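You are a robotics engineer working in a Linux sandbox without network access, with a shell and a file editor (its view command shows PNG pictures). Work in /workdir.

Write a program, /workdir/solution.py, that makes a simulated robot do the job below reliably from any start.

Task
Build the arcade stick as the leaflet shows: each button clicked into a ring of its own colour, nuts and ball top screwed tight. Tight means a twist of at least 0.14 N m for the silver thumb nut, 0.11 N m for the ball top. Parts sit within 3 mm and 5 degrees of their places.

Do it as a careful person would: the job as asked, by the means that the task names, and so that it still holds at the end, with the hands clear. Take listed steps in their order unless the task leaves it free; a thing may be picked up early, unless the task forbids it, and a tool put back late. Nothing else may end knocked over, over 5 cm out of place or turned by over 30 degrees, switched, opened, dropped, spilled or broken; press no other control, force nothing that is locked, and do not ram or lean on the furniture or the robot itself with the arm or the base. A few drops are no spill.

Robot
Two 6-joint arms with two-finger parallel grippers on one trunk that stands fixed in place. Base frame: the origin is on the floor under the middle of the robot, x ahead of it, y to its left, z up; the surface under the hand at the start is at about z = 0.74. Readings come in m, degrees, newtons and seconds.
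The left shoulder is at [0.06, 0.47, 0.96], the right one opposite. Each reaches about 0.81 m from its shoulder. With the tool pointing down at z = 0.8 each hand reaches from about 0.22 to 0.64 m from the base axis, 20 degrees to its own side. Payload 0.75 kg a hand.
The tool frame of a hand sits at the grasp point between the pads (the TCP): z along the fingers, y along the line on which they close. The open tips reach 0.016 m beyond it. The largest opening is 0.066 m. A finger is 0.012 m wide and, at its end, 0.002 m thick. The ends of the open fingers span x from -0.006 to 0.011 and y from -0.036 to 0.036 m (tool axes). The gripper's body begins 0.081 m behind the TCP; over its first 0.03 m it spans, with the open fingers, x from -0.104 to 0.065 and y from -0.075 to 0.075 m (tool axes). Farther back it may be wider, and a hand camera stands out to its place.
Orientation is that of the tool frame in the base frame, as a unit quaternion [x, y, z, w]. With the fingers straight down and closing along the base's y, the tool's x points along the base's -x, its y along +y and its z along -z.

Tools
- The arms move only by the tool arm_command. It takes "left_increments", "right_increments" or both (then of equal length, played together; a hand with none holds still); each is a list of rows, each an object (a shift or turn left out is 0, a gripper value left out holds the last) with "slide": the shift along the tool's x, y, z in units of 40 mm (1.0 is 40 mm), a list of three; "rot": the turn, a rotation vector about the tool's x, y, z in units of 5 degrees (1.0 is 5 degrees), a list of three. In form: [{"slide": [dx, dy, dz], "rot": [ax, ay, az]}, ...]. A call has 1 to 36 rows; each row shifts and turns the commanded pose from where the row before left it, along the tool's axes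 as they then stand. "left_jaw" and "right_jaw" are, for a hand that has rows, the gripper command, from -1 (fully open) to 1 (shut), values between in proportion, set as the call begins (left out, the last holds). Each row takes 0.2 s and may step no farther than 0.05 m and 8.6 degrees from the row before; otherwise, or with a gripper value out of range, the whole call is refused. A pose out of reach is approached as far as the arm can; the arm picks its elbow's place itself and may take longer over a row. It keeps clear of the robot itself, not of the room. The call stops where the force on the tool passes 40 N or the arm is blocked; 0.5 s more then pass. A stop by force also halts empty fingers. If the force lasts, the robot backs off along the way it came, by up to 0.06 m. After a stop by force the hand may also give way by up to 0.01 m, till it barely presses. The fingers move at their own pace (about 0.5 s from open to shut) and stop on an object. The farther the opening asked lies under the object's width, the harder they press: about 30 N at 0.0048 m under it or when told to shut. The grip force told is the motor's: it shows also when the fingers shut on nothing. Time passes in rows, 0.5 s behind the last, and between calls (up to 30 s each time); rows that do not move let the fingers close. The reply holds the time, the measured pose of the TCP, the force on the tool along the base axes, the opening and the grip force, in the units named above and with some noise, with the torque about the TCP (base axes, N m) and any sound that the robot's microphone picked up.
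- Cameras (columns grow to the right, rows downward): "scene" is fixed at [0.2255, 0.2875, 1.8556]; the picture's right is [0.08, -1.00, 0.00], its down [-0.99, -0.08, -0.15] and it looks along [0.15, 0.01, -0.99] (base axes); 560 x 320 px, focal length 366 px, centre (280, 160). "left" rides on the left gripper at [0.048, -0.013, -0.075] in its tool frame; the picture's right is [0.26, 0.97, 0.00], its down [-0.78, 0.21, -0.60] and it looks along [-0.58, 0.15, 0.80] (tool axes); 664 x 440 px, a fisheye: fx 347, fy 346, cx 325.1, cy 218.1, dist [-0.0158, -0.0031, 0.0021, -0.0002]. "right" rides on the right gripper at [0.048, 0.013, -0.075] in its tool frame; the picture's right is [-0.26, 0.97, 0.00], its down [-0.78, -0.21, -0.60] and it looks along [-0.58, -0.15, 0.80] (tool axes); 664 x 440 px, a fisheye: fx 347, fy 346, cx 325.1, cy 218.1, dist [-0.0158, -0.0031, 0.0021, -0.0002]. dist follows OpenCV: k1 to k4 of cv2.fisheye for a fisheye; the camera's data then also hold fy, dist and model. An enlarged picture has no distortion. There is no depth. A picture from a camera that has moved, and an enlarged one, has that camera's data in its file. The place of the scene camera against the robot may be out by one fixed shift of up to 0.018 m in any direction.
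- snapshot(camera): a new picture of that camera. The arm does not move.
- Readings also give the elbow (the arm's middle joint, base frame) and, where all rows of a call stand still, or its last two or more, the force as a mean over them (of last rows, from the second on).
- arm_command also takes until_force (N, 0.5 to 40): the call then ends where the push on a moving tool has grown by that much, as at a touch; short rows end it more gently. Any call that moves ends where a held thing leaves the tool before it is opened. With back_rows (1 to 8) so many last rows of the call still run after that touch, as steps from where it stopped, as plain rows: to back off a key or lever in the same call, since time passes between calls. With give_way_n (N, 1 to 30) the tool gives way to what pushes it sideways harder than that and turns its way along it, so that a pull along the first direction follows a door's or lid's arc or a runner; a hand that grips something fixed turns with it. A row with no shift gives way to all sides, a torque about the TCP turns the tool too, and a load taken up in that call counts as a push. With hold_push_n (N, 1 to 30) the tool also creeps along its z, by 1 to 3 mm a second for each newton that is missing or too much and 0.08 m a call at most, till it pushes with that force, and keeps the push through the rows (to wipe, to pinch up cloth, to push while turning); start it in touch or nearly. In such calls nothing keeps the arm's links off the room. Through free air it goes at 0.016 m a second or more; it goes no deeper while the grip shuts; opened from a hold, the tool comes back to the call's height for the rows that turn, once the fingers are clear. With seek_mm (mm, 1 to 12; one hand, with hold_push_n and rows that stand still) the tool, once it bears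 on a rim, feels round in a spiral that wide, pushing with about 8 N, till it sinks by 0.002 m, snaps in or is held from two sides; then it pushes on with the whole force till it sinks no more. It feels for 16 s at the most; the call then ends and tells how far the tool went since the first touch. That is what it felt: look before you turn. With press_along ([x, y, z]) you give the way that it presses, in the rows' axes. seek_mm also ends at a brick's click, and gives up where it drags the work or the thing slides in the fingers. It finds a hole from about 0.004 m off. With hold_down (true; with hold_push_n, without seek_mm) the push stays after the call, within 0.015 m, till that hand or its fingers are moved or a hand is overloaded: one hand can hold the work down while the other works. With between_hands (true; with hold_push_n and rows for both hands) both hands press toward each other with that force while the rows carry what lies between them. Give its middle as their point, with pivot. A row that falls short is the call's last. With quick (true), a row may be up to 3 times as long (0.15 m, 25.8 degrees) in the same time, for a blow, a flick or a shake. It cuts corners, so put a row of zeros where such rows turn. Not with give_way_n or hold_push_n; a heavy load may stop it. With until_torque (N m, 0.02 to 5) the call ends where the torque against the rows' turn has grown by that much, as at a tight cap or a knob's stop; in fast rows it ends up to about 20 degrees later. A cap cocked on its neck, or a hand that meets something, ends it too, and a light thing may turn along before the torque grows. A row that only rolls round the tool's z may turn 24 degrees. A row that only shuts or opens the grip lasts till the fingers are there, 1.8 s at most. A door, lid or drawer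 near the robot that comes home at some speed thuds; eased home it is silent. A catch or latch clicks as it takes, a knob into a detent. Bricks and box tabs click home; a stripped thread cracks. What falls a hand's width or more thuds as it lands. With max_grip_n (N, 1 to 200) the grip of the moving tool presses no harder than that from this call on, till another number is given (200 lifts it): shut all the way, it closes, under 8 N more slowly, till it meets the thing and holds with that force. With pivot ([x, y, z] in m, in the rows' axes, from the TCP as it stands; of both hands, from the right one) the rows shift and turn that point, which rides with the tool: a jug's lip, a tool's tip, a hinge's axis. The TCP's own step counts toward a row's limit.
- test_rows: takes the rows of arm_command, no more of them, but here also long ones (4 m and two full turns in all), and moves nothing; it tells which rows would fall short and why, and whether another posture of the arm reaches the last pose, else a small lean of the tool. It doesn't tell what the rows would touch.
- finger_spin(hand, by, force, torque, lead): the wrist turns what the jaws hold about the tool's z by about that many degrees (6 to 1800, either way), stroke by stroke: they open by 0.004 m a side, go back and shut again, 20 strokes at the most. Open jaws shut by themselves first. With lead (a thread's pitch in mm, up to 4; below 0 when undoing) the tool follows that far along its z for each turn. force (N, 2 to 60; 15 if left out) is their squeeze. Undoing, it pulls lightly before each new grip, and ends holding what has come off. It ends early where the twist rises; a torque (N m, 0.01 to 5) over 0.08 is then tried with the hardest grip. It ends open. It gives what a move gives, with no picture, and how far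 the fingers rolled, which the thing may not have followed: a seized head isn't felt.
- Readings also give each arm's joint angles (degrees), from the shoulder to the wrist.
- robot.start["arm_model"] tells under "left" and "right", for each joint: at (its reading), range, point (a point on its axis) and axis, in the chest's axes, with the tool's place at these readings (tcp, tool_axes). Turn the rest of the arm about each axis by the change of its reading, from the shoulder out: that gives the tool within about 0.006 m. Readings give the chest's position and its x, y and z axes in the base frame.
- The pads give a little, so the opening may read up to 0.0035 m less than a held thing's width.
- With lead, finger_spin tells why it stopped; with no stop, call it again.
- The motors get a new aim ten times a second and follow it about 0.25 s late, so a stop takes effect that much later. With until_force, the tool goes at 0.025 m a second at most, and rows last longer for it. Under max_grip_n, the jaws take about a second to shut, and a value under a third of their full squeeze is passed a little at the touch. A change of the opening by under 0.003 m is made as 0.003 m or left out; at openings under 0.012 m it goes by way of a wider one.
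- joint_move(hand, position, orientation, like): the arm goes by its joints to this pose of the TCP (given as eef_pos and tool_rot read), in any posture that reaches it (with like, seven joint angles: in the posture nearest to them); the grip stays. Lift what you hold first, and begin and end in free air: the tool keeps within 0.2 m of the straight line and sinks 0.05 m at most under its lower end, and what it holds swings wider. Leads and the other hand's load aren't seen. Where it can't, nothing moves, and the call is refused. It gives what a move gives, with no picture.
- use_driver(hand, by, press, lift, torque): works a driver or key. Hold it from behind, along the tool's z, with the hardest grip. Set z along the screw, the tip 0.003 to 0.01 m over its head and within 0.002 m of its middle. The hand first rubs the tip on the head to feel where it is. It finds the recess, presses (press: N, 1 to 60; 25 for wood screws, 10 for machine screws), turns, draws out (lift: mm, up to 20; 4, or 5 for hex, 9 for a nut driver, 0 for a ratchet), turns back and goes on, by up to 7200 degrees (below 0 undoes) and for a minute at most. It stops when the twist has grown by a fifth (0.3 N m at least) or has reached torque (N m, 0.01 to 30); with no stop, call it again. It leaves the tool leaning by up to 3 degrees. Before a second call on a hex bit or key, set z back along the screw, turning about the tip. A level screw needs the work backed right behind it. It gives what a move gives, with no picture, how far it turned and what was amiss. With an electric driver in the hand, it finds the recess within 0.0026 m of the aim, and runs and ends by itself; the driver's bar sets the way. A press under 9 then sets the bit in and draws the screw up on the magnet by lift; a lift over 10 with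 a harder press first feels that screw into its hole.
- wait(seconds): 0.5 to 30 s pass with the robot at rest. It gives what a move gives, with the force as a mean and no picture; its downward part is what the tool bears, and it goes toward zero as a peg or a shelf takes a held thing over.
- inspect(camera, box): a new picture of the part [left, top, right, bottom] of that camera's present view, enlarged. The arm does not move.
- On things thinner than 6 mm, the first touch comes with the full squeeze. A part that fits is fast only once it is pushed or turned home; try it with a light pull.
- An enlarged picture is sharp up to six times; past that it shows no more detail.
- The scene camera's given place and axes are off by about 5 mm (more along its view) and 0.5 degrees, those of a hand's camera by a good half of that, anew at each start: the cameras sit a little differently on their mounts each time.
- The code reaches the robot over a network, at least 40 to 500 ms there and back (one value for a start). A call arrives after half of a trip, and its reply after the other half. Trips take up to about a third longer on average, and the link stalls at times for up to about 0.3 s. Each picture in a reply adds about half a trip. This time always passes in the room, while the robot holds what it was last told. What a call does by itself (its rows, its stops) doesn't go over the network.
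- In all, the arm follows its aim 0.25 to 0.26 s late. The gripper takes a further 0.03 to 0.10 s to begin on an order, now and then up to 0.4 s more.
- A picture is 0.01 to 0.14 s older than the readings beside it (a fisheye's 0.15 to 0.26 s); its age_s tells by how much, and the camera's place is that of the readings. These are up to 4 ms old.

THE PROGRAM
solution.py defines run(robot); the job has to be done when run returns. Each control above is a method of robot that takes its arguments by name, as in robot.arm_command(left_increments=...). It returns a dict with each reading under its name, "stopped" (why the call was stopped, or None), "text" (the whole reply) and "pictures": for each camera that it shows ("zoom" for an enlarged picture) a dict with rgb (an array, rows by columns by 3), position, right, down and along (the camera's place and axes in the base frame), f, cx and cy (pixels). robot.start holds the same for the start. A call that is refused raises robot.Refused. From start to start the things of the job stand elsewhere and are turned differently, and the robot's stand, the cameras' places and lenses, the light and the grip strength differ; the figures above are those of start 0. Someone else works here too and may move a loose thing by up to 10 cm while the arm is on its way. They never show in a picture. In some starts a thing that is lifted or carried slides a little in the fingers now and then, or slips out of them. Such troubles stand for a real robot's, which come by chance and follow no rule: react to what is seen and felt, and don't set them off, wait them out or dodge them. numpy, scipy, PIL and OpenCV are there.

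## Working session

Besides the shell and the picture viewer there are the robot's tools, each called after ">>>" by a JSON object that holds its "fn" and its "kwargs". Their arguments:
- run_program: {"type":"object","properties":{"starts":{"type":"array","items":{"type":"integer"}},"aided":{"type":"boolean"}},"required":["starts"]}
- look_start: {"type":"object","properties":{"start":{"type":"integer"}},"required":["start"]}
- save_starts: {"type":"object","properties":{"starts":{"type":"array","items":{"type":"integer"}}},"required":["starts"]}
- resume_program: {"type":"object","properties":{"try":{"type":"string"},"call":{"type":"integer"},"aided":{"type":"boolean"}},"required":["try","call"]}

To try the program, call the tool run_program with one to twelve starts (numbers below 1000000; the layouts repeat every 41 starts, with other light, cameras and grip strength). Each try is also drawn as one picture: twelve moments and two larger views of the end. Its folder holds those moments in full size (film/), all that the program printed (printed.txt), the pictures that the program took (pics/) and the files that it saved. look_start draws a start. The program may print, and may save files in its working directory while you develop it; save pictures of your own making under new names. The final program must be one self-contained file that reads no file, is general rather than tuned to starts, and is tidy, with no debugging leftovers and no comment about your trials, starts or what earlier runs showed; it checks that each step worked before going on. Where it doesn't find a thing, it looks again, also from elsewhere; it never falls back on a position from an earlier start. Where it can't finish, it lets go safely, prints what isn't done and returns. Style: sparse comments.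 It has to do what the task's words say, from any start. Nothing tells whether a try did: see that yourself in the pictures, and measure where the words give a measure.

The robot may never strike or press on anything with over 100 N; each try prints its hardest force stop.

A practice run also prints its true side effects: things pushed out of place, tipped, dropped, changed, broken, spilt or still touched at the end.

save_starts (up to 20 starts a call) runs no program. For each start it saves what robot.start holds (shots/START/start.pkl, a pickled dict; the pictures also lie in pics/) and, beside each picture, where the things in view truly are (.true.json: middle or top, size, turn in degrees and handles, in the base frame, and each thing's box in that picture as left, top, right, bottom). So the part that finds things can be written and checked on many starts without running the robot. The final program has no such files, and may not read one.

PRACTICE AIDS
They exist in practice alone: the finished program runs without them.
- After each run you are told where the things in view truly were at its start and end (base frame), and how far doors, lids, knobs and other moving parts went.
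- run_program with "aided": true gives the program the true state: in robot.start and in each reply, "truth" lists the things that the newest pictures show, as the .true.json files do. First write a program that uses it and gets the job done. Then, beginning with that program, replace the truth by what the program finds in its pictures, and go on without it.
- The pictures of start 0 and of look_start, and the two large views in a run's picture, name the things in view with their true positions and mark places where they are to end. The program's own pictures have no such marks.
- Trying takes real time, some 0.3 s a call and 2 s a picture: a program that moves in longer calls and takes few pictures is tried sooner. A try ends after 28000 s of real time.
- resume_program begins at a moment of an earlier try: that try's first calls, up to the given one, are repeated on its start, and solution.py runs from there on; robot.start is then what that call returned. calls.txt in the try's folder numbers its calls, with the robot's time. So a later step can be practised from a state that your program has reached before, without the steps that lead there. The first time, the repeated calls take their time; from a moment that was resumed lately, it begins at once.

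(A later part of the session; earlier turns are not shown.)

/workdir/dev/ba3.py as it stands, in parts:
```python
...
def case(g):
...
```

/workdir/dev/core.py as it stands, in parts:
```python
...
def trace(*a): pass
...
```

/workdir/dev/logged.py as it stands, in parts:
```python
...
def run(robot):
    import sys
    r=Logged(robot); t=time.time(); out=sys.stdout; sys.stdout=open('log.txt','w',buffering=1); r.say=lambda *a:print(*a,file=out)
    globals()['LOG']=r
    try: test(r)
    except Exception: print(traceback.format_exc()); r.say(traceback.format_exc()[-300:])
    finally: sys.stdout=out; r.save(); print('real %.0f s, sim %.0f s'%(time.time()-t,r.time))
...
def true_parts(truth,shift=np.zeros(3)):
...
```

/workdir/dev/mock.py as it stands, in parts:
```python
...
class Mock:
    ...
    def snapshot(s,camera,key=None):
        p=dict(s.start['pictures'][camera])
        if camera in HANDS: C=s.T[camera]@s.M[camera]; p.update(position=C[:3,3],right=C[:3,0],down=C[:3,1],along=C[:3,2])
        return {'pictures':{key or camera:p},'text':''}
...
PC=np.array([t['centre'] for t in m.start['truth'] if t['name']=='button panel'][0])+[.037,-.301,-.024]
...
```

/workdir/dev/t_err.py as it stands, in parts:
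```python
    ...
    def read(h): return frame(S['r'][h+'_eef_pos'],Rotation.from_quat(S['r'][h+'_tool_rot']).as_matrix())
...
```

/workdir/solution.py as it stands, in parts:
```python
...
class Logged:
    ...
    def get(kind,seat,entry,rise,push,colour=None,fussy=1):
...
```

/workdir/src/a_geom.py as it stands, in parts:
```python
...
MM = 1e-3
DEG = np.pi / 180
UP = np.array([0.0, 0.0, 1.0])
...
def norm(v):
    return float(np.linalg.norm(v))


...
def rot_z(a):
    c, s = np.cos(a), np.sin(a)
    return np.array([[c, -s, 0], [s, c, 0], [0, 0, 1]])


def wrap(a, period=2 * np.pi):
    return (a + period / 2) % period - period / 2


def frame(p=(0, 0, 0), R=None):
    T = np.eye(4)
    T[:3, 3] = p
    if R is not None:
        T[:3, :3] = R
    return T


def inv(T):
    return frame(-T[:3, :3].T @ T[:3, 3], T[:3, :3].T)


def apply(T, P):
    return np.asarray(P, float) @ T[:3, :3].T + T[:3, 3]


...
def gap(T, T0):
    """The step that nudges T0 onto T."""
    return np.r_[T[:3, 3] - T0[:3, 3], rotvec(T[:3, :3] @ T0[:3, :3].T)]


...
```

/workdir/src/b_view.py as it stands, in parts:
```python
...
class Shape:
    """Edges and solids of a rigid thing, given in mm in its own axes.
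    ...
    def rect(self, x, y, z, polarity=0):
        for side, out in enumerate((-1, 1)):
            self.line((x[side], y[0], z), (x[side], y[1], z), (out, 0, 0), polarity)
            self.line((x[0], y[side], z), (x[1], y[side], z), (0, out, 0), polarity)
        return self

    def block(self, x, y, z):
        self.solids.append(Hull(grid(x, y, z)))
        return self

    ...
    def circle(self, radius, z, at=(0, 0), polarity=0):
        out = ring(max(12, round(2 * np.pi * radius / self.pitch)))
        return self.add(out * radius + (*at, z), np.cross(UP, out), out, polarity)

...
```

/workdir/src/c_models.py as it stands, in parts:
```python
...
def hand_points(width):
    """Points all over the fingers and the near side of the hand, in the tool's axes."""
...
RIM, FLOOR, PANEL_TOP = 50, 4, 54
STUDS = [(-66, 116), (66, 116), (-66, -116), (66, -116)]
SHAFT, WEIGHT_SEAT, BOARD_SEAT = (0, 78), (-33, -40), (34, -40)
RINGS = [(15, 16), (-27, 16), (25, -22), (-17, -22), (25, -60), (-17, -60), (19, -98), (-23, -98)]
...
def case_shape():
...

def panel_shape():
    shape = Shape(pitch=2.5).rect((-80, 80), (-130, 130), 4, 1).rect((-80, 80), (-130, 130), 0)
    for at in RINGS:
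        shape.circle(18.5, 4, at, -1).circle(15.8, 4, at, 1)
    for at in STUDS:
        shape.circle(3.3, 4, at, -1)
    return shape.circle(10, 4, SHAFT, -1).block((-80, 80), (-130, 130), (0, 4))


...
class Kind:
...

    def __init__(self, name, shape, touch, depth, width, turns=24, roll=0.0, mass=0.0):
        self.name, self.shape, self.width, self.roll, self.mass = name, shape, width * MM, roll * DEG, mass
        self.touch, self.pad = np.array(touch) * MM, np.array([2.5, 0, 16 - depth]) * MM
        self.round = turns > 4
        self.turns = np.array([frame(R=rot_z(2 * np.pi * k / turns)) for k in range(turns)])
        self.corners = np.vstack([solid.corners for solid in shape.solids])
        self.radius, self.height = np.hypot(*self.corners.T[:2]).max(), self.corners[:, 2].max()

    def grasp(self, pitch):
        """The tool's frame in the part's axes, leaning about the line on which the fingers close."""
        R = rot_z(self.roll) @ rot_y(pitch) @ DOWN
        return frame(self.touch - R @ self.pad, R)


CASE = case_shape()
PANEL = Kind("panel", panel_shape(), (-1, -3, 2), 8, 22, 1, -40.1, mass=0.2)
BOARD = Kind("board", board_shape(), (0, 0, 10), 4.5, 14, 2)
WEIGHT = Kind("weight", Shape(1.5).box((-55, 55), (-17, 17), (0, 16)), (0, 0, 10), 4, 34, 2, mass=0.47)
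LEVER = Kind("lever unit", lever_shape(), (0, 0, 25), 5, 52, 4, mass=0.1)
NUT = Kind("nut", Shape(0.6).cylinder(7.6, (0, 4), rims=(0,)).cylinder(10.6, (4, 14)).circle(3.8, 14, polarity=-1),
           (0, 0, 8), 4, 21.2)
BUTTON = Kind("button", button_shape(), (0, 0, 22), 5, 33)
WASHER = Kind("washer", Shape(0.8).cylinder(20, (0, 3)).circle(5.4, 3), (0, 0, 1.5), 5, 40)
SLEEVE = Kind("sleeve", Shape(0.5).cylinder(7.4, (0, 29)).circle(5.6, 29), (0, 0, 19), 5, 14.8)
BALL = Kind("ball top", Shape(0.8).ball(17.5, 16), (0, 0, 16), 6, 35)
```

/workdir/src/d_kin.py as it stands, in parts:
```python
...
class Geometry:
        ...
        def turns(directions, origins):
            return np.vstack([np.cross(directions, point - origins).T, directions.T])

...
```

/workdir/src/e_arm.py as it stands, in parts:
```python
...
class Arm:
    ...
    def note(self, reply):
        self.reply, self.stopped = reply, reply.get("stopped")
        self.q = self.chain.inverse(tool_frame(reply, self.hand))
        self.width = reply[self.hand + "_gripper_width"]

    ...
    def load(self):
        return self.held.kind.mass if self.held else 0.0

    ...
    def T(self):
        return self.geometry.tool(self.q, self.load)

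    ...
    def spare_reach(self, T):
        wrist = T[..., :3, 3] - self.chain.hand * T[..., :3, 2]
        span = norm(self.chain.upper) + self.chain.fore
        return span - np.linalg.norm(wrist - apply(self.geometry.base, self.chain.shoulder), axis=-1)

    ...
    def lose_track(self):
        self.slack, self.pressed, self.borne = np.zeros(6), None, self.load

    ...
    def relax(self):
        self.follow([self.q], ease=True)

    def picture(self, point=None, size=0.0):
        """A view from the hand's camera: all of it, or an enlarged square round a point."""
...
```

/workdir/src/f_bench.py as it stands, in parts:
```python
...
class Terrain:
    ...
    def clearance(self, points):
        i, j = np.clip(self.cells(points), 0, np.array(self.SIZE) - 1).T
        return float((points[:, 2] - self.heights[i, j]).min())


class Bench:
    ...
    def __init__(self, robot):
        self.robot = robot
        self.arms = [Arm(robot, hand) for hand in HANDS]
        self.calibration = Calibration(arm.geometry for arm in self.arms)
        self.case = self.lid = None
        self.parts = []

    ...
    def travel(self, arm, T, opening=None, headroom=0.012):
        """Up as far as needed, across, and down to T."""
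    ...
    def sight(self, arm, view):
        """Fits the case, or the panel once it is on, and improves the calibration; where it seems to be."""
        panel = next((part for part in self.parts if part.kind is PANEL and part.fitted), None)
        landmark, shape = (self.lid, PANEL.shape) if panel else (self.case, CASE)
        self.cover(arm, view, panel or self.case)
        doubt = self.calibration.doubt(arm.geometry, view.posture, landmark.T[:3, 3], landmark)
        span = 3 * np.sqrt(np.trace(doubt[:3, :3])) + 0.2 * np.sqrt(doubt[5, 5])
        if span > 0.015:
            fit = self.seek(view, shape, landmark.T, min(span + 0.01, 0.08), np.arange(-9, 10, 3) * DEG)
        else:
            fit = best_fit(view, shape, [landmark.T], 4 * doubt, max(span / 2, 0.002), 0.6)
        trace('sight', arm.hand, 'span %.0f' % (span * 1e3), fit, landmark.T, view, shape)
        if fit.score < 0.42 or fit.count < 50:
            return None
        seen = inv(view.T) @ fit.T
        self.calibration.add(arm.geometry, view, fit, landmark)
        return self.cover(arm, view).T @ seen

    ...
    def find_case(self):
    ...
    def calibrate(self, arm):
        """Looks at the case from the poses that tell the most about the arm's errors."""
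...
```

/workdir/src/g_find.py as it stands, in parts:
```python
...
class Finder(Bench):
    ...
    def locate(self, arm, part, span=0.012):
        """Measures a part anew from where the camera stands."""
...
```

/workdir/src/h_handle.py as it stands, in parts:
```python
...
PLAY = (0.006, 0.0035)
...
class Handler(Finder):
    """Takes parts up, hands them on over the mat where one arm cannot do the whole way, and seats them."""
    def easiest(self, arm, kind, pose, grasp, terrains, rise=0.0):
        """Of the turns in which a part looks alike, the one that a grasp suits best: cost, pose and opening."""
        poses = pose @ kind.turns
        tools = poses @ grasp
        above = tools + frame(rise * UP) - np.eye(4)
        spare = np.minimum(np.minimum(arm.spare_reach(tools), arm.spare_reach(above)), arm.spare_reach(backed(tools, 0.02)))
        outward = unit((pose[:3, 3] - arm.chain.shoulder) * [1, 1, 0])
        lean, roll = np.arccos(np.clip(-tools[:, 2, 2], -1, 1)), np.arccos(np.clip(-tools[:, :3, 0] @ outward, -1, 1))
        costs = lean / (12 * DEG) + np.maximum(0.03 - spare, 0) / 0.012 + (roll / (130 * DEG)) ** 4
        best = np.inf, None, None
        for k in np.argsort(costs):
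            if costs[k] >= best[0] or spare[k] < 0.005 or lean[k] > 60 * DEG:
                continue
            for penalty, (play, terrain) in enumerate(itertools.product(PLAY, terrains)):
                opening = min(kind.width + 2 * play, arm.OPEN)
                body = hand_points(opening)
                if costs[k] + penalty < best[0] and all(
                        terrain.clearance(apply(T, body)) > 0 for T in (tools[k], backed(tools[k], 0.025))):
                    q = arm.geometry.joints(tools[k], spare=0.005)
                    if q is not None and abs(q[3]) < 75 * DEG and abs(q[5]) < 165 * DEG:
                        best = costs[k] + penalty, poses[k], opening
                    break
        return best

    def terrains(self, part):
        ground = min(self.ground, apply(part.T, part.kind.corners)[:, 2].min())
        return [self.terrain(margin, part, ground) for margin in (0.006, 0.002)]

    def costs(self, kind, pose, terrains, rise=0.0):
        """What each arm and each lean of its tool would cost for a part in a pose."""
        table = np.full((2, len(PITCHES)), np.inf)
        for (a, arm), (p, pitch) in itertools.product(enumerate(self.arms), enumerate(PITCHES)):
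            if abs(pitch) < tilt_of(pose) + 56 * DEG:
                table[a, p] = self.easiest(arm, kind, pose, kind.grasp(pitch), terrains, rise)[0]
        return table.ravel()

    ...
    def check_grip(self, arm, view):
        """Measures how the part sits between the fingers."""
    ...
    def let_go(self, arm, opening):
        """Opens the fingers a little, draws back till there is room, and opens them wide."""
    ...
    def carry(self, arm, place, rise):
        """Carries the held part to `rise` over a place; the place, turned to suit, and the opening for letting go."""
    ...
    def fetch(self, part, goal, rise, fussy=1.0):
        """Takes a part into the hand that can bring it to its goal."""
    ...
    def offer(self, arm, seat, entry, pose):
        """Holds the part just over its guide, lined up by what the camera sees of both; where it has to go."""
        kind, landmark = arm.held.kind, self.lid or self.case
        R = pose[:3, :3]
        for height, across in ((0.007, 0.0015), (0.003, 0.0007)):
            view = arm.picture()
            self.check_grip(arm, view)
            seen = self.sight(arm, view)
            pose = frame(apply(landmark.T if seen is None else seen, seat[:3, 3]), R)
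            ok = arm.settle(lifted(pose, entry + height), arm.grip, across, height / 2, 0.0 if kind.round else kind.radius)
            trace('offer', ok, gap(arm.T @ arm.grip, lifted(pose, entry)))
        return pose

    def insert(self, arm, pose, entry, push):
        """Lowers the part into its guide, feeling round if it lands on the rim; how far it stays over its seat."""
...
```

```bash
cd /workdir && cat dev/t_1.py dev/logged.py dev/mock.py dev/core.py dev/show.py dev/build.sh dev/py
```

```text
def test(robot):
    b=Handler(robot); L,R=b.arms
    b.find_case(); b.calibrate(L)
    PP=np.array([t['centre'] for t in robot.start['truth'] if t['name']=='button panel'][0]); PC=PP+[.037,-.301,0]; PC[2]=.748
    shift=b.case.T[:3,3]-PC; trace('case',gap(b.case.T,frame(PC)))
    b.parts=true_parts(robot.start['truth'],shift)
    b.calibrate(R); trace('case',gap(b.case.T,frame(PC))); shift=b.case.T[:3,3]-PC
    def refresh():
        robot.snapshot(camera='scene'); fitted=[p for p in b.parts if p.fitted]
        b.parts=fitted+[p for p in true_parts(robot.truth,shift) if abs(apply(inv(b.case.T),p.middle)[:2]/[.08,.13]).max()>1]
    def get(kind,seat,entry,rise,push,colour=None,fussy=1):
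        for k in range(3):
            try:
                refresh(); goal=b.case.T@seat
                part=min((p for p in b.parts if p.kind is kind and not p.fitted and p.tilt<5 and p.colour==colour),key=lambda p:norm(p.middle-goal[:3,3]))
                arm=b.fetch(part,goal,rise*MM,fussy); break
            except Trouble as e:
                trace('trouble',e)
                if L.held or R.held or k==2: raise
        pose,opening=b.carry(arm,goal,rise*MM)
        pose=b.offer(arm,seat,entry*MM,pose)
        b.insert(arm,pose,entry*MM,push); b.check_grip(arm,arm.picture())
        return arm,part,pose,opening
    def done(arm,part,pose,opening):
        b.let_go(arm,opening); part.fitted=True
        try: b.locate(arm,part)
        except Trouble as e: trace('trouble',e)
        trace('placed',gap(part.T,pose))
    at=lambda xy,z,yaw=0:frame(np.array([*xy,z])*MM,rot_z(yaw*DEG))
    for kind,seat,entry,rise in((BOARD,at(BOARD_SEAT,7.7,90),7.3,22),(WEIGHT,at(WEIGHT_SEAT,FLOOR,90),6,20),(LEVER,at(SHAFT,FLOOR),12,26),(PANEL,at((0,0),RIM),16,58)):
        done(*get(kind,seat,entry,rise,3))
    b.lid=Landmark(b.case.T@at((0,0),RIM),spread(*[.5*MM]*3,*[.1*DEG]*3))
    for xy,lead,torque in((STUDS[0],1.0,.2),(STUDS[2],1.5,.3)):
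        arm,part,pose,opening=get(NUT,at(xy,4)@frame([0,0,0]) if 0 else at(xy,PANEL_TOP),12,26,3,fussy=3) if 0 else (None,)*4
        seat=at(xy,PANEL_TOP); lid=b.lid; b.lid=None
        off=b.offer; b.offer=lambda a,s,e,p:(setattr(b,'lid',lid),off(a,at(xy,4),e,p))[1]
        arm,part,pose,opening=get(NUT,seat,12,26,3,fussy=3); b.offer=off
        arm.relax()
        for k in range(4):
            arm.note(robot.finger_spin(hand=arm.hand,by=720,lead=lead,torque=torque)); arm.lose_track(); trace('spin',gap(arm.T@arm.grip,pose),arm.width,robot.text[:300].replace('\n','|'))
            arm.picture(pose[:3,3]+.01*UP,.06)
            if arm.stopped: break
        done(arm,part,pose,opening)
    b.travel(L,None); robot.snapshot(camera='scene')


import pickle, time, traceback
np.set_printoptions(precision=4, suppress=True, linewidth=170)
_U=np.array([1e3,1e3,1e3,57.296,57.296,57.296])
def trace(*a):
    """dev only: logs a line; a Fit is shown against the pose after it, and drawn if a view and a shape follow"""
    out=[]; a=list(a)
    while a:
        x=a.pop(0)
        if isinstance(x,Fit):
            T0=a.pop(0); out.append('%.2f/%d %s'%(x.score,x.count,(gap(x.T,T0)*_U).round(1)))
            if a and isinstance(a[0],View):
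                v,sh=a.pop(0),a.pop(0); out.append('pic%d'%LOG.pics)
                LOG.fits.append(dict(tag=out[0],call=LOG.pics,T=x.T,T0=T0,cam=v.T,score=x.score,uv=visible_edges(v,sh,x.T)[1].astype('f4'),posture=v.posture,what=str(out[1]),**({'tool':v.blockers[0][1]} if v.blockers else {})))
        elif isinstance(x,np.ndarray) and x.shape==(6,): out.append(str((x*_U).round(1)))
        elif isinstance(x,float): out.append('%.4g'%x)
        elif x!='' if isinstance(x,str) else True: out.append(str(x))
    print('%4d %4.0fs'%(len(LOG.log),LOG.time),*out)
class Logged:
    def __init__(s,robot):
        s.robot=robot; s.start=robot.start; s.Refused=robot.Refused; s.log=[]; s.extra={}; s.fits=[]; s.time=0; s.pics=0; s.truth=robot.start.get('truth')
    def __getattr__(s,name):
        def call(**k):
            r=getattr(s.robot,name)(**k)
            s.log.append((name,k,{a:b for a,b in r.items() if a not in('pictures',)},{c:{a:b for a,b in p.items() if a!='rgb'} for c,p in r.get('pictures',{}).items()}))
            s.text=r['text']; s.time=r.get('time',s.time); s.truth=r.get('truth',s.truth)
            if r.get('pictures'): s.pics=len(s.log)
            odd={a:b for a,b in r.items() if b and not a.startswith(('left_','right_','chest','left joints','right joints')) and a not in('pictures','text','time','truth','arm_model')}
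            if odd: trace('   >',name,odd)
            return r
        return call
    def save(s):
        pickle.dump(s.log,open('log.pkl','wb')); pickle.dump(s.extra,open('extra.pkl','wb')); pickle.dump(s.start,open('start.pkl','wb')); pickle.dump(s.fits,open('fits.pkl','wb'))
def run(robot):
    import sys
    r=Logged(robot); t=time.time(); out=sys.stdout; sys.stdout=open('log.txt','w',buffering=1); r.say=lambda *a:print(*a,file=out)
    globals()['LOG']=r
    try: test(r)
    except Exception: print(traceback.format_exc()); r.say(traceback.format_exc()[-300:])
    finally: sys.stdout=out; r.save(); print('real %.0f s, sim %.0f s'%(time.time()-t,r.time))
KINDS={'steel weight':WEIGHT,'encoder board':BOARD,'lever unit':LEVER,'button panel':PANEL,'dust washer':WASHER,'shaft sleeve':SLEEVE,'silver thumb nut':NUT,'arcade button':BUTTON,'ball top':BALL}
def true_parts(truth,shift=np.zeros(3)):
    out=[]
    for t in truth:
        k=next((v for n,v in KINDS.items() if n in t['name']),None)
        if k is None: continue
        yaw=(t['yaw']+90*(k is PANEL))*DEG
        p=Part(k,frame(np.array(t['centre'])-k.height/2*UP+shift,rot_z(0 if k.round else yaw)),t['name'].split()[0] if k is BUTTON else None); p.tilt=t['tilt']; out.append(p)
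    return out
"""Kinematic stand-in for the robot with blind fits, to catch slips in the code before a real try."""
import sys,pickle,numpy as np,os
from scipy.spatial.transform import Rotation
exec(compile(open('/workdir/solution.py').read(),'solution.py','exec'))
class Mock:
    Refused=RuntimeError
    def __init__(s,n):
        s.start=pickle.load(open(f'/workdir/runs/011_start{n}/start.pkl','rb')); s.T={h:tool_frame(s.start,h) for h in HANDS}; s.M={h:inv(s.T[h])@camera_frame(s.start['pictures'][h]) for h in HANDS}; s.t=0; s.w={h:.066 for h in HANDS}
    def reply(s):
        r={k:v for k,v in s.start.items() if k not in('pictures','arm_model')}; r.update(stopped=None,text='',time=s.t)
        for h in HANDS: r[h+'_eef_pos']=s.T[h][:3,3].tolist(); r[h+'_tool_rot']=Rotation.from_matrix(s.T[h][:3,:3]).as_quat().tolist(); r[h+'_gripper_width']=s.w[h]
        return r
    def arm_command(s,**k):
        s.t+=.6
        for h in HANDS:
            if h+'_jaw' in k: s.w[h]=(1-k[h+'_jaw'])*.033 or WIDTH[0]
            for w in k.get(h+'_increments',[]): s.T[h]=s.T[h]@frame(np.array(w.get('slide',[0,0,0]))*.04,rot(np.array(w.get('rot',[0,0,0]))*5*DEG)); s.t+=.2
        return s.reply()
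    def snapshot(s,camera,key=None):
        p=dict(s.start['pictures'][camera])
        if camera in HANDS: C=s.T[camera]@s.M[camera]; p.update(position=C[:3,3],right=C[:3,0],down=C[:3,1],along=C[:3,2])
        return {'pictures':{key or camera:p},'text':''}
    def inspect(s,camera,box): return s.snapshot(camera,'zoom')
    def __getattr__(s,n): return lambda **k: s.reply()
m=Mock(int(sys.argv[1])); WIDTH=[.02]
PC=np.array([t['centre'] for t in m.start['truth'] if t['name']=='button panel'][0])+[.037,-.301,-.024]
def fit_shape(view,shape,T,cov,reach,prior=None): return Fit(T,np.diag([1e8]*3+[1e6]*3),.9,300)
def best_fit(view,shape,starts,*a): return fit_shape(view,shape,starts[0],0,0)
Plan.best_places=lambda s,shape,poses,span,count=3:[frame(PC) if shape is CASE else poses[len(poses)//2]]
_take=Handler.take
def take(s,arm,part,pitch): WIDTH[0]=part.kind.width-.001; return _take(s,arm,part,pitch)
Handler.take=take
Arm.LOAD_FRICTION=Arm.LOAD_FRICTION*0; Arm.FRICTION=Arm.FRICTION*1e-3; Arm.DROOP=Arm.DROOP*0
os.chdir('/tmp'); run(m)
import glob as _g
for _f in sorted(_g.glob('/workdir/src/[a-y]_*.py')):
    exec(compile(open(_f).read(),_f,'exec'))
def trace(*a): pass
import sys; sys.path.insert(0,'/workdir/dev')
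from util import *
from mont import mont
def camT(c): return frame(c['position'],Rotation.from_matrix(np.c_[c['right'],c['down'],c['along']]).as_matrix())
def draw(view,items,k=1,gamma=0.7):
    im=(255*(view.rgb/255.)**gamma).astype('u1'); im=cv2.resize(im,None,fx=k,fy=k,interpolation=cv2.INTER_CUBIC)
    for i,(sh,T) in enumerate(items):
        _,uv,_,_=visible_edges(view,sh,T)
        for u in uv: cv2.circle(im,tuple(np.round(((u+0.5)*k-0.5)*16).astype(int)),14,[(255,0,255),(0,255,255),(255,255,0)][i%3],-1,cv2.LINE_AA,4)
    return im
def shots(run):
    """(file, hand, picture, last readings) for each picture of an old-style log"""
    L=pickle.load(open(f'/workdir/runs/{run}/log.pkl','rb'))
    F=[f for f in sorted(glob.glob(f'/workdir/runs/{run}/pics/*.png')) if '/000_' not in f]; out=[]
    for n,k,r,p in L:
        if 'left_eef_pos' in r: last=r
        if n in('inspect','snapshot'): f=F[len(out)]; out.append((f,k['camera'],load(f),last))
    return out
def toolT(r,h): return frame(r[h+'_eef_pos'],Rotation.from_quat(r[h+'_tool_rot']).as_matrix())
U=np.array([1e3,1e3,1e3,57.296,57.296,57.296])
class Replay:
    """Arms for a logged run; view(i) gives picture i under the present calibration."""
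    def __init__(s,run):
        s.S=shots(run); f=f'/workdir/runs/{run}/start.pkl'
        import os
        s.start=pickle.load(open(f if os.path.exists(f) else f'/workdir/shots/{run.split("start")[1]}/start.pkl','rb'))
        s.arms={h:Arm(s,h) for h in HANDS}; s.cal=Calibration([a.geometry for a in s.arms.values()])
    def snapshot(s,camera): return {'pictures':{camera:s.pic}}
    def view(s,i):
        f,h,s.pic,r=s.S[i]; a=s.arms[h]; a.note(r); v=a.picture(); v.arm=a; v.file=f; return v
def tri(obs):
    A=np.zeros((3,3)); b=np.zeros(3)
    for v,uv in obs: d=v.rays(np.array(uv,float)-0.5); P=np.eye(3)-np.outer(d,d); A+=P; b+=P@v.eye
    X=np.linalg.solve(A,b); return X,max(norm(np.cross(X-v.eye,v.rays(np.array(uv,float)-0.5))) for v,uv in obs)*1e3
_cache={}
def runlog(run):
    if run not in _cache:
        d=_g.glob('/workdir/runs/'+run)[0]; L=pickle.load(open(d+'/log.pkl','rb'))
        F=sorted((f for f in _g.glob(d+'/pics/*.png') if '/000_' not in f),key=lambda f:int(f.split('/')[-1].split('_')[0]))
        _cache[run]=L,dict(zip([i+1 for i,x in enumerate(L) if x[3]],F)),pickle.load(open(d+'/fits.pkl','rb'))
    return _cache[run]
def fitview(run,x):
    """the view of a traced fit, with the fingers as blockers"""
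    L,F,_=runlog(run); c=x['call']; hand=L[c-1][1]['camera']; v=View(load(F[c]),x['cam'])
    v.width=next(r[hand+'_gripper_width'] for _,_,r,_ in L[c-1::-1] if hand+'_gripper_width' in r); v.hand=hand; v.posture=x['posture']
    if 'tool' in x: v.tool=x['tool']; v.blockers=[(fingers(v.width,.7),v.tool)]
    return v
def resid(view,shape,T,k=1.5,reach=4):
    """edge samples coloured: green found, red off (drawn with their offset x5), blue no contrast"""
    im=cv2.resize((255*(view.rgb/255.)**.7).astype('u1'),None,fx=k,fy=k,interpolation=cv2.INTER_CUBIC)
    _,uv,n,pol=visible_edges(view,shape,T); off,con=view.edges_across(uv,n,reach,pol)
    j=(np.clip((con-.06)/.35,0,1)/(1+(off/1.5)**2)**2).argmax(1); o=off[np.arange(len(j)),j]; c=con[np.arange(len(j)),j]
    P=lambda u:tuple(np.round(((u+.5)*k-.5)*16).astype(int))
    for u,m,a,b in zip(uv,n,o,c):
        col=(0,90,255) if b<.12 else (0,255,0) if abs(a)<.5 else (255,0,0)
        cv2.circle(im,P(u),20,col,-1,cv2.LINE_AA,4)
        if b>=.12: cv2.line(im,P(u),P(u+5*a*m),col,1,cv2.LINE_AA,4)
    return im
"""show.py RUN call[:tag] ... : pictures of a run with the fits drawn -> pics/v.png"""
import sys,pickle,glob,cv2,numpy as np,os,argparse
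sys.path.insert(0,'/workdir/dev'); from mont import mont
a=argparse.ArgumentParser(); a.add_argument('run'); a.add_argument('calls',nargs='+'); a.add_argument('-c',type=int,default=3); a.add_argument('-s',type=int,default=520); a.add_argument('-n',action='store_true'); a=a.parse_args()
os.system('rm -f /workdir/pics/v.png'); ims=[]; run=a.run
for c in a.calls:
    if '/' in c: run,c=c.split('/')
    d=glob.glob('/workdir/runs/'+run)[0]; F=pickle.load(open(d+'/fits.pkl','rb')); c=int(c)
    L=pickle.load(open(d+'/log.pkl','rb')); f=sorted((f for f in glob.glob(d+'/pics/*.png') if '/000_' not in f),key=lambda f:int(f.split('/')[-1].split('_')[0]))[sum(bool(x[3]) for x in L[:c])-1]; im=cv2.imread(f)[...,::-1]; im=(255*(im/255.)**.75).astype('u1'); im=cv2.resize(im,None,fx=2,fy=2,interpolation=cv2.INTER_CUBIC)
    for i,x in enumerate([x for x in F if x['call']==c and not a.n]):
        for u in x['uv']: cv2.circle(im,tuple(np.round(((u+.5)*2-.5)*16).astype(int)),28,[(255,0,255),(0,255,255),(255,255,0)][i%3],-1,cv2.LINE_AA,4)
    cv2.putText(im,str(c),(8,40),0,1.4,(255,255,0),3); ims.append(im)
mont(ims,'/workdir/pics/v.png',a.c,a.s)
#!/bin/bash
# build.sh [test file]: concatenates src (and a dev test) into solution.py
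cd /workdir; cat src/[a-y]_*.py > solution.py
if [ -n "$1" ]; then cat dev/logged.py "$1" >> solution.py; else cat src/z_*.py >> solution.py; fi
python3 -m py_compile solution.py && wc -l solution.py
#!/bin/bash
rm -f /workdir/pics/v.png; cd /workdir/dev; (echo "from core import *"; cat) > /workdir/dev/_tmp.py; python3 _tmp.py 2>&1 | cut -c1-${W:-170} | tail -${N:-60}
```

View /workdir/start0/pics/000_scene.png

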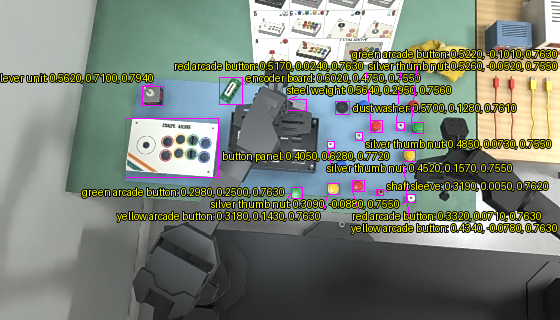

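```bash
cd /workdir && dev/build.sh dev/t_1.py && python3 dev/mock.py 1 2>&1 | tail -5 | cut -c1-150; grep -E "route|trouble|Trouble" /tmp/log.txt | cut -c1-150; python3 dev/mock.py 8 2>&1 | tail -5 | cut -c1-150; grep -E "route|trouble|Trouble" /tmp/log.txt | cut -c1-150
```

```text
1406 solution.py
  File "solution.py", line 1277, in fetch
  File "solution.py", line 1198, in next_move
Trouble: the nut cannot be brought to its place

real 9 s, sim 166 s
  38   39s route board left 0 [0.4746 0.2863 0.7572] 1.066
  63   72s route weight left 0 [0.4076 0.2861 0.7535] 2.196
  87  103s route lever unit left 0 [0.4404 0.4042 0.7535] 0.1508
 111  135s route panel left 0 [0.4405 0.3262 0.7995] 0.06188
 135  166s trouble the nut cannot be brought to its place
 136  166s trouble the nut cannot be brought to its place
 137  166s trouble the nut cannot be brought to its place
Trouble: the nut cannot be brought to its place
  File "solution.py", line 1277, in fetch
  File "solution.py", line 1198, in next_move
Trouble: the weight cannot be brought to its place

real 6 s, sim 73 s
  38   40s route board left 0 [0.4261 0.0874 0.7556] 0.01496
  63   73s trouble the weight cannot be brought to its place
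  64   73s trouble the weight cannot be brought to its place
  65   73s trouble the weight cannot be brought to its place
Trouble: the weight cannot be brought to its place
```

```bash
cd /workdir && cat > /tmp/dbg.py <<'E'
import sys
src=open('/workdir/dev/mock.py').read().replace("os.chdir('/tmp'); run(m)","")
exec(src)
_nm=Handler.next_move
def nm(s,part,goal,rise,fussy=1.0):
    try: return _nm(s,part,goal,rise,fussy)
    except Trouble:
        t=s.terrains(part); np.set_printoptions(precision=2,suppress=True,linewidth=200)
        sys.stdout=sys.__stdout__
        print(part.kind.name,part.T[:3,3],goal[:3,3])
        for nm_,P,r in (('start',part.T,0),('end',goal,rise)):
            print(nm_,s.costs(part.kind,P,t,r).reshape(2,-1)[:,8:19])
            for k in (0,1):
                tool=P@part.kind.turns[k]@part.kind.grasp(0)
                for play in PLAY:
                    body=apply(tool,hand_points(part.kind.width+2*play))
                    print(k,play,[round(x.clearance(body)*1e3,1) for x in t],[a.spare_reach(tool).round(3) for a in s.arms])
        os._exit(0)
Handler.next_move=nm
os.chdir('/tmp'); run(m)
E
python3 -u /tmp/dbg.py 1 | cut -c1-150; python3 -u /tmp/dbg.py 8 | cut -c1-150
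```

```text
nut [0.33 0.17 0.75] [0.37 0.44 0.8 ]
start [[ inf 3.42 2.53 1.67 0.84 0.02 0.84 1.67 2.5  3.37  inf]
 [ inf  inf  inf  inf  inf  inf  inf  inf  inf 4.5   inf]]
0 0.006 [4.0, 4.0] [np.float64(0.203), np.float64(-0.09)]
0 0.0035 [4.0, 4.0] [np.float64(0.203), np.float64(-0.09)]
1 0.006 [4.0, 4.0] [np.float64(0.204), np.float64(-0.091)]
1 0.0035 [4.0, 4.0] [np.float64(0.204), np.float64(-0.091)]
end [[inf inf inf inf inf inf inf inf inf inf inf]
 [inf inf inf inf inf inf inf inf inf inf inf]]
0 0.006 [-10.0, -10.0] [np.float64(0.281), np.float64(-0.363)]
0 0.0035 [-10.0, -10.0] [np.float64(0.281), np.float64(-0.363)]
1 0.006 [-10.0, -10.0] [np.float64(0.282), np.float64(-0.364)]
1 0.0035 [-10.0, -10.0] [np.float64(0.282), np.float64(-0.364)]
weight [0.54 0.09 0.75] [0.36 0.09 0.75]
start [[inf inf inf inf inf inf inf inf inf inf inf]
 [inf inf inf inf inf inf inf inf inf inf inf]]
0 0.006 [6.0, 6.0] [np.float64(-0.011), np.float64(-0.129)]
0 0.0035 [6.0, 6.0] [np.float64(-0.011), np.float64(-0.129)]
1 0.006 [3.0, 3.0] [np.float64(-0.012), np.float64(-0.134)]
1 0.0035 [3.0, 3.0] [np.float64(-0.012), np.float64(-0.134)]
end [[ inf  inf  inf  inf 3.84 1.01 3.84  inf  inf  inf  inf]
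 [ inf  inf  inf  inf  inf  inf  inf  inf  inf  inf  inf]]
0 0.006 [-7.0, 1.0] [np.float64(0.123), np.float64(-0.028)]
0 0.0035 [1.0, 9.0] [np.float64(0.123), np.float64(-0.028)]
1 0.006 [-7.0, 1.0] [np.float64(0.119), np.float64(-0.024)]
1 0.0035 [1.0, 9.0] [np.float64(0.119), np.float64(-0.024)]
```

```bash
cd /workdir && N=90 dev/py <<'E'
import json,glob
S=[np.array([.06,.47]),np.array([.06,-.47])]
for n in range(20):
    seen={}
    for f in glob.glob(f'/workdir/shots/{n}/pics/*.true.json'):
        d=json.load(open(f)); d=d if isinstance(d,list) else d.get('things',d)
        for t in d: seen[(t['name'],tuple(t['centre']))]=t
    out=[]
    P=[t['centre'] for t in seen.values() if t['name']=='button panel'][0]
    for t in seen.values():
        c=np.array(t['centre'][:2]); r=[norm(c-s) for s in S]; k=int(np.argmin(r)); az=np.degrees(np.arctan2(*(c-S[k])[::-1]))
        if any(w in t['name'] for w in('weight','board','lever')):
            out.append('%s %.2f,%.2f r%.3f a%3.0f'%(t['name'].split()[-1][0],*(c-P[:2]),r[k],abs(wrap(t['yaw']-az,180))))
    far=max(min(norm(np.array(t['centre'][:2])-s) for s in S) for t in seen.values())
    print(n,'%.3f %.3f'%(P[0],P[1]),' | '.join(sorted(out)),'far %.3f'%far)
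E
```

```text
0 0.405 0.628 b 0.20,-0.15 r0.542 a 27 | u 0.16,0.08 r0.556 a 69 | w 0.16,-0.33 r0.534 a 80 far 0.639
1 0.405 0.628 b 0.21,-0.23 r0.557 a  6 | u 0.15,0.07 r0.540 a 52 | w 0.18,-0.41 r0.587 a 82 far 0.699
2 0.405 0.578 b 0.22,-0.10 r0.569 a 60 | u 0.16,0.03 r0.527 a 26 | w 0.20,-0.27 r0.573 a 46 far 0.643
3 0.405 0.378 u 0.17,0.13 r0.520 a 62 | w 0.20,-0.26 r0.648 a 22 far 0.648
4 0.405 0.378 b 0.19,-0.10 r0.565 a 71 | u 0.16,0.10 r0.501 a 29 | w 0.19,-0.24 r0.631 a 77 far 0.631
5 0.405 0.578 b 0.35,-0.05 r0.700 a 75 | u 0.14,-0.05 r0.492 a 58 | w 0.18,-0.22 r0.541 a 16 far 0.700
6 0.405 0.478 b 0.23,-0.04 r0.573 a 80 | u 0.14,0.11 r0.496 a 83 | w 0.19,-0.38 r0.656 a 30 far 0.679
7 0.355 0.528 b 0.20,-0.12 r0.500 a 39 | u 0.13,0.04 r0.436 a 51 | w 0.20,-0.29 r0.545 a 84 far 0.638
8 0.355 0.428 b 0.21,-0.04 r0.510 a 26 | u 0.14,0.03 r0.433 a 89 | w 0.19,-0.34 r0.618 a 77 far 0.618
9 0.405 0.478 b 0.12,-0.10 r0.470 a  2 | u 0.15,0.05 r0.501 a 60 | w 0.18,-0.35 r0.631 a 53 far 0.679
10 0.405 0.578 b 0.19,-0.12 r0.537 a 39 | u 0.16,0.10 r0.546 a 70 | w 0.20,-0.27 r0.566 a 81 far 0.684
11 0.405 0.428 b 0.21,0.02 r0.555 a 72 | u 0.15,0.12 r0.505 a 78 | w 0.19,-0.22 r0.597 a 52 far 0.647
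12 0.405 0.378 b 0.18,-0.14 r0.575 a 53 | u 0.17,0.11 r0.518 a 31 | w 0.19,-0.27 r0.644 a 18 far 0.644
13 0.405 0.378 b 0.24,-0.09 r0.611 a 75 | u 0.15,0.04 r0.497 a 34 | w 0.17,-0.25 r0.617 a 49 far 0.617
14 0.405 0.378 b 0.25,-0.02 r0.604 a 24 | u 0.14,0.00 r0.496 a 28 | w 0.19,-0.19 r0.602 a 90 far 0.617
15 0.405 0.578 b 0.13,-0.10 r0.477 a 30 | u 0.15,0.13 r0.552 a  7 | w 0.19,-0.34 r0.588 a 22 far 0.643
16 0.405 0.578 b 0.21,-0.19 r0.559 a 78 | u 0.16,0.08 r0.534 a 75 | w 0.16,-0.32 r0.551 a 56 far 0.643
17 0.405 0.578 b 0.18,-0.16 r0.531 a 37 | u 0.15,-0.06 r0.497 a 16 | w 0.19,-0.34 r0.588 a 85 far 0.712
18 0.455 0.578 b 0.22,-0.11 r0.610 a 69 | u 0.13,-0.02 r0.529 a  1 | w 0.15,-0.33 r0.591 a 62 far 0.684
19 0.405 0.528 b 0.13,-0.11 r0.476 a 18 | u 0.13,0.01 r0.481 a 85 | w 0.20,-0.34 r0.610 a 65 far 0.675
```

```bash
cd /workdir && python3 - <<'E'
import re
def sub(f,a,b,n=1):
    s=open(f).read(); assert a in s,(f,a); open(f,'w').write(s.replace(a,b) if n==0 else s.replace(a,b,n))
f='src/c_models.py'
sub(f,'''def panel_shape():
    shape = Shape(pitch=2.5).rect((-80, 80), (-130, 130), 4, 1).rect((-80, 80), (-130, 130), 0)
    for at in RINGS:
        shape.circle(18.5, 4, at, -1).circle(15.8, 4, at, 1)
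    for at in STUDS:
        shape.circle(3.3, 4, at, -1)
    return shape.circle(10, 4, SHAFT, -1).block((-80, 80), (-130, 130), (0, 4))
''','''def panel_shape(bottom=0):
    top, outline = bottom + 4, ((-80, 80), (-130, 130))
    shape = Shape(pitch=2.5).rect(*outline, top, 1).rect(*outline, bottom)
    for at in RINGS:
        shape.circle(18.5, top, at, -1).circle(15.8, top, at, 1)
    for at in STUDS:
        shape.circle(3.3, top, at, -1)
    return shape.circle(10, top, SHAFT, -1).block(*outline, (bottom, top))
''')
sub(f,"CASE = case_shape()","CASE, LID = case_shape(), panel_shape(RIM)")
sub(f,"turns=24, roll=0.0, mass=0.0):","turns=24, roll=0.0, mass=0.0, off_axis=2.5):")
sub(f,"np.array([2.5, 0, 16 - depth])","np.array([off_axis, 0, 16 - depth])")
sub(f,"(0, 0, 8), 4, 21.2)","(0, 0, 9), 5, 21.2, off_axis=0)")
sub(f,"(0, 0, 16), 6, 35)","(0, 0, 16), 8, 35, off_axis=0)")
sub(f,"(0, 0, 22), 5, 33)","(0, 0, 27), 2.7, 24.2, off_axis=3.3)")
f='src/f_bench.py'
sub(f,"self.case = self.lid = None","self.case = None")
sub(f,"landmark, shape = (self.lid, PANEL.shape) if panel else (self.case, CASE)","landmark, shape = self.case, LID if panel else CASE")
f='src/h_handle.py'
sub(f,"kind, landmark = arm.held.kind, self.lid or self.case","kind, landmark = arm.held.kind, self.case")
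sub(f,"for penalty, (play, terrain) in enumerate(itertools.product(PLAY, terrains)):","for penalty, (play, terrain) in enumerate(itertools.product(PLAY[kind is BUTTON:], terrains)):")
E
cat > dev/t_1.py <<'E'
def test(robot):
    b=Handler(robot); L,R=b.arms
    b.find_case(); b.calibrate(L)
    PP=np.array([t['centre'] for t in robot.start['truth'] if t['name']=='button panel'][0]); PC=PP+[.037,-.301,0]; PC[2]=.748
    shift=b.case.T[:3,3]-PC; trace('case',gap(b.case.T,frame(PC)))
    b.parts=true_parts(robot.start['truth'],shift)
    b.calibrate(R); trace('case',gap(b.case.T,frame(PC))); shift=b.case.T[:3,3]-PC
    def refresh():
        robot.snapshot(camera='scene'); fitted=[p for p in b.parts if p.fitted]
        b.parts=fitted+[p for p in true_parts(robot.truth,shift) if abs(apply(inv(b.case.T),p.middle)[:2]/[.08,.13]).max()>1]
    def get(kind,seat,entry,rise,push,colour=None,fussy=1):
        for k in range(3):
            try:
                refresh(); goal=b.case.T@seat
                part=min((p for p in b.parts if p.kind is kind and not p.fitted and p.tilt<5 and p.colour==colour),key=lambda p:norm(p.middle-goal[:3,3]))
                arm=b.fetch(part,goal,rise*MM,fussy); break
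            except Trouble as e:
                trace('trouble',e)
                if L.held or R.held or k==2: raise
        pose,opening=b.carry(arm,goal,rise*MM)
        pose=b.offer(arm,seat,entry*MM,pose)
        b.insert(arm,pose,entry*MM,push); b.check_grip(arm,arm.picture())
        return arm,part,pose,opening
    def done(arm,part,pose,opening):
        b.let_go(arm,opening); part.fitted=True
        try: b.locate(arm,part)
        except Trouble as e: trace('trouble',e)
        trace('placed',gap(part.T,pose)); part.T=pose
    at=lambda xy,z,yaw=0:frame(np.array([*xy,z])*MM,rot_z(yaw*DEG))
    for kind,seat,entry,rise in((BOARD,at(BOARD_SEAT,7.7,90),7.3,22),(WEIGHT,at(WEIGHT_SEAT,FLOOR,90),6,20),(LEVER,at(SHAFT,FLOOR),12,26),(PANEL,at((0,0),RIM),16,58)):
        done(*get(kind,seat,entry,rise,3))
    def spin(arm,pose,lead,torque):
        arm.relax()
        for k in range(4):
            arm.note(robot.finger_spin(hand=arm.hand,by=1080,lead=lead,torque=torque)); arm.lose_track(); trace('spin',gap(arm.T@arm.grip,pose),arm.width,robot.text[:300].replace('\n','|'))
            arm.picture(pose[:3,3]+.01*UP,.06)
            if arm.stopped: break
    for xy,lead,torque in((STUDS[0],1.0,.2),(STUDS[2],1.5,.3)):
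        arm,part,pose,opening=get(NUT,at(xy,PANEL_TOP),12,26,3,fussy=3)
        spin(arm,pose,lead,torque)
        done(arm,part,pose,opening)
    for k,colour in((0,'red'),(2,'yellow'),(1,'red')):
        done(*get(BUTTON,at(RINGS[k],PANEL_TOP-20.4),20.4,34,28,colour))
    done(*get(WASHER,at(SHAFT,PANEL_TOP),43,56,2))
    done(*get(SLEEVE,at(SHAFT,PANEL_TOP+3),40,54,2))
    b.travel(L,None); robot.snapshot(camera='scene')
E
dev/build.sh dev/t_1.py && python3 dev/mock.py 1 2>&1 | tail -5 | cut -c1-150; grep -E "route|trouble|Trouble" /tmp/log.txt | cut -c1-150
```

```text
1409 solution.py
  File "solution.py", line 1278, in fetch
  File "solution.py", line 1199, in next_move
Trouble: the washer cannot be brought to its place

real 12 s, sim 310 s
  38   39s route board left 0 [0.4746 0.2863 0.7572] 1.066
  63   72s route weight left 0 [0.4076 0.2861 0.7535] 2.196
  87  103s route lever unit left 0 [0.4404 0.4042 0.7535] 0.1508
 111  135s route panel left 0 [0.4405 0.3262 0.7995] 0.06188
 135  166s route nut left 0 [0.3743 0.4421 0.8035] 0.01954
 168  195s route nut left 0 [0.3748 0.2101 0.8035] 0.01954
 201  224s route button left 0 [0.4555 0.3422 0.7831] 0.0001099
 225  252s route button left -10 [0.4656 0.3043 0.7831] 1.667
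 249  281s route button left 0 [0.4135 0.3422 0.7831] 0.0001119
 273  310s trouble the washer cannot be brought to its place
 274  310s trouble the washer cannot be brought to its place
 275  310s trouble the washer cannot be brought to its place
Trouble: the washer cannot be brought to its place
```

```bash
cd /workdir && sed -i 's/(0, 0, 1.5), 5, 40)/(0, 0, 1.5), 3, 40)/' src/c_models.py && sed -i 's/get(WASHER,at(SHAFT,PANEL_TOP),43,56,2)/get(WASHER,at(SHAFT,PANEL_TOP+2),41,54,2)/' dev/t_1.py && dev/build.sh dev/t_1.py && python3 dev/mock.py 1 2>&1 | tail -5 | cut -c1-150; grep -E "route|trouble|Trouble" /tmp/log.txt | tail -3| cut -c1-150
```

```text
1409 solution.py
  File "solution.py", line 1278, in fetch
  File "solution.py", line 1199, in next_move
Trouble: the washer cannot be brought to its place

real 12 s, sim 310 s
 274  310s trouble the washer cannot be brought to its place
 275  310s trouble the washer cannot be brought to its place
Trouble: the washer cannot be brought to its place
```

```bash
cd /workdir && python3 -u /tmp/dbg.py 1 | cut -c1-150
```

```text
washer [0.57 0.13 0.76] [0.44 0.4  0.81]
start [[ inf 3.42 2.55 1.85 1.17  inf 2.87 2.43 3.06  inf  inf]
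 [ inf  inf  inf  inf  inf  inf  inf  inf  inf  inf  inf]]
0 0.006 [-6.0, 7.0] [np.float64(-0.011), np.float64(-0.181)]
0 0.0035 [-2.0, 10.0] [np.float64(-0.011), np.float64(-0.181)]
1 0.006 [-6.0, 2.0] [np.float64(-0.01), np.float64(-0.182)]
1 0.0035 [-2.0, 7.0] [np.float64(-0.01), np.float64(-0.182)]
end [[inf inf inf inf inf  0. inf inf inf inf inf]
 [inf inf inf inf inf inf inf inf inf inf inf]]
0 0.006 [0.5, 0.5] [np.float64(0.212), np.float64(-0.352)]
0 0.0035 [0.5, 0.5] [np.float64(0.212), np.float64(-0.352)]
1 0.006 [0.5, 0.5] [np.float64(0.213), np.float64(-0.352)]
1 0.0035 [0.5, 0.5] [np.float64(0.213), np.float64(-0.352)]
```

```bash
cd /workdir && sed -i 's/get(WASHER,at(SHAFT,PANEL_TOP+2),41,54,2)/get(WASHER,at(SHAFT,PANEL_TOP+5),38,51,2)/' dev/t_1.py && dev/build.sh dev/t_1.py && python3 dev/mock.py 1 2>&1 | tail -5 | cut -c1-150; grep -E "route|trouble|Trouble" /tmp/log.txt | tail -3| cut -c1-150
```

```text
1409 solution.py
real 9 s, sim 372 s
 249  281s route button left 0 [0.4135 0.3422 0.7831] 0.0001119
 273  310s route washer left -10 [0.4404 0.4042 0.8085] 2.002
 297  340s route sleeve left -20 [0.4404 0.4042 0.8065] 3.832
```

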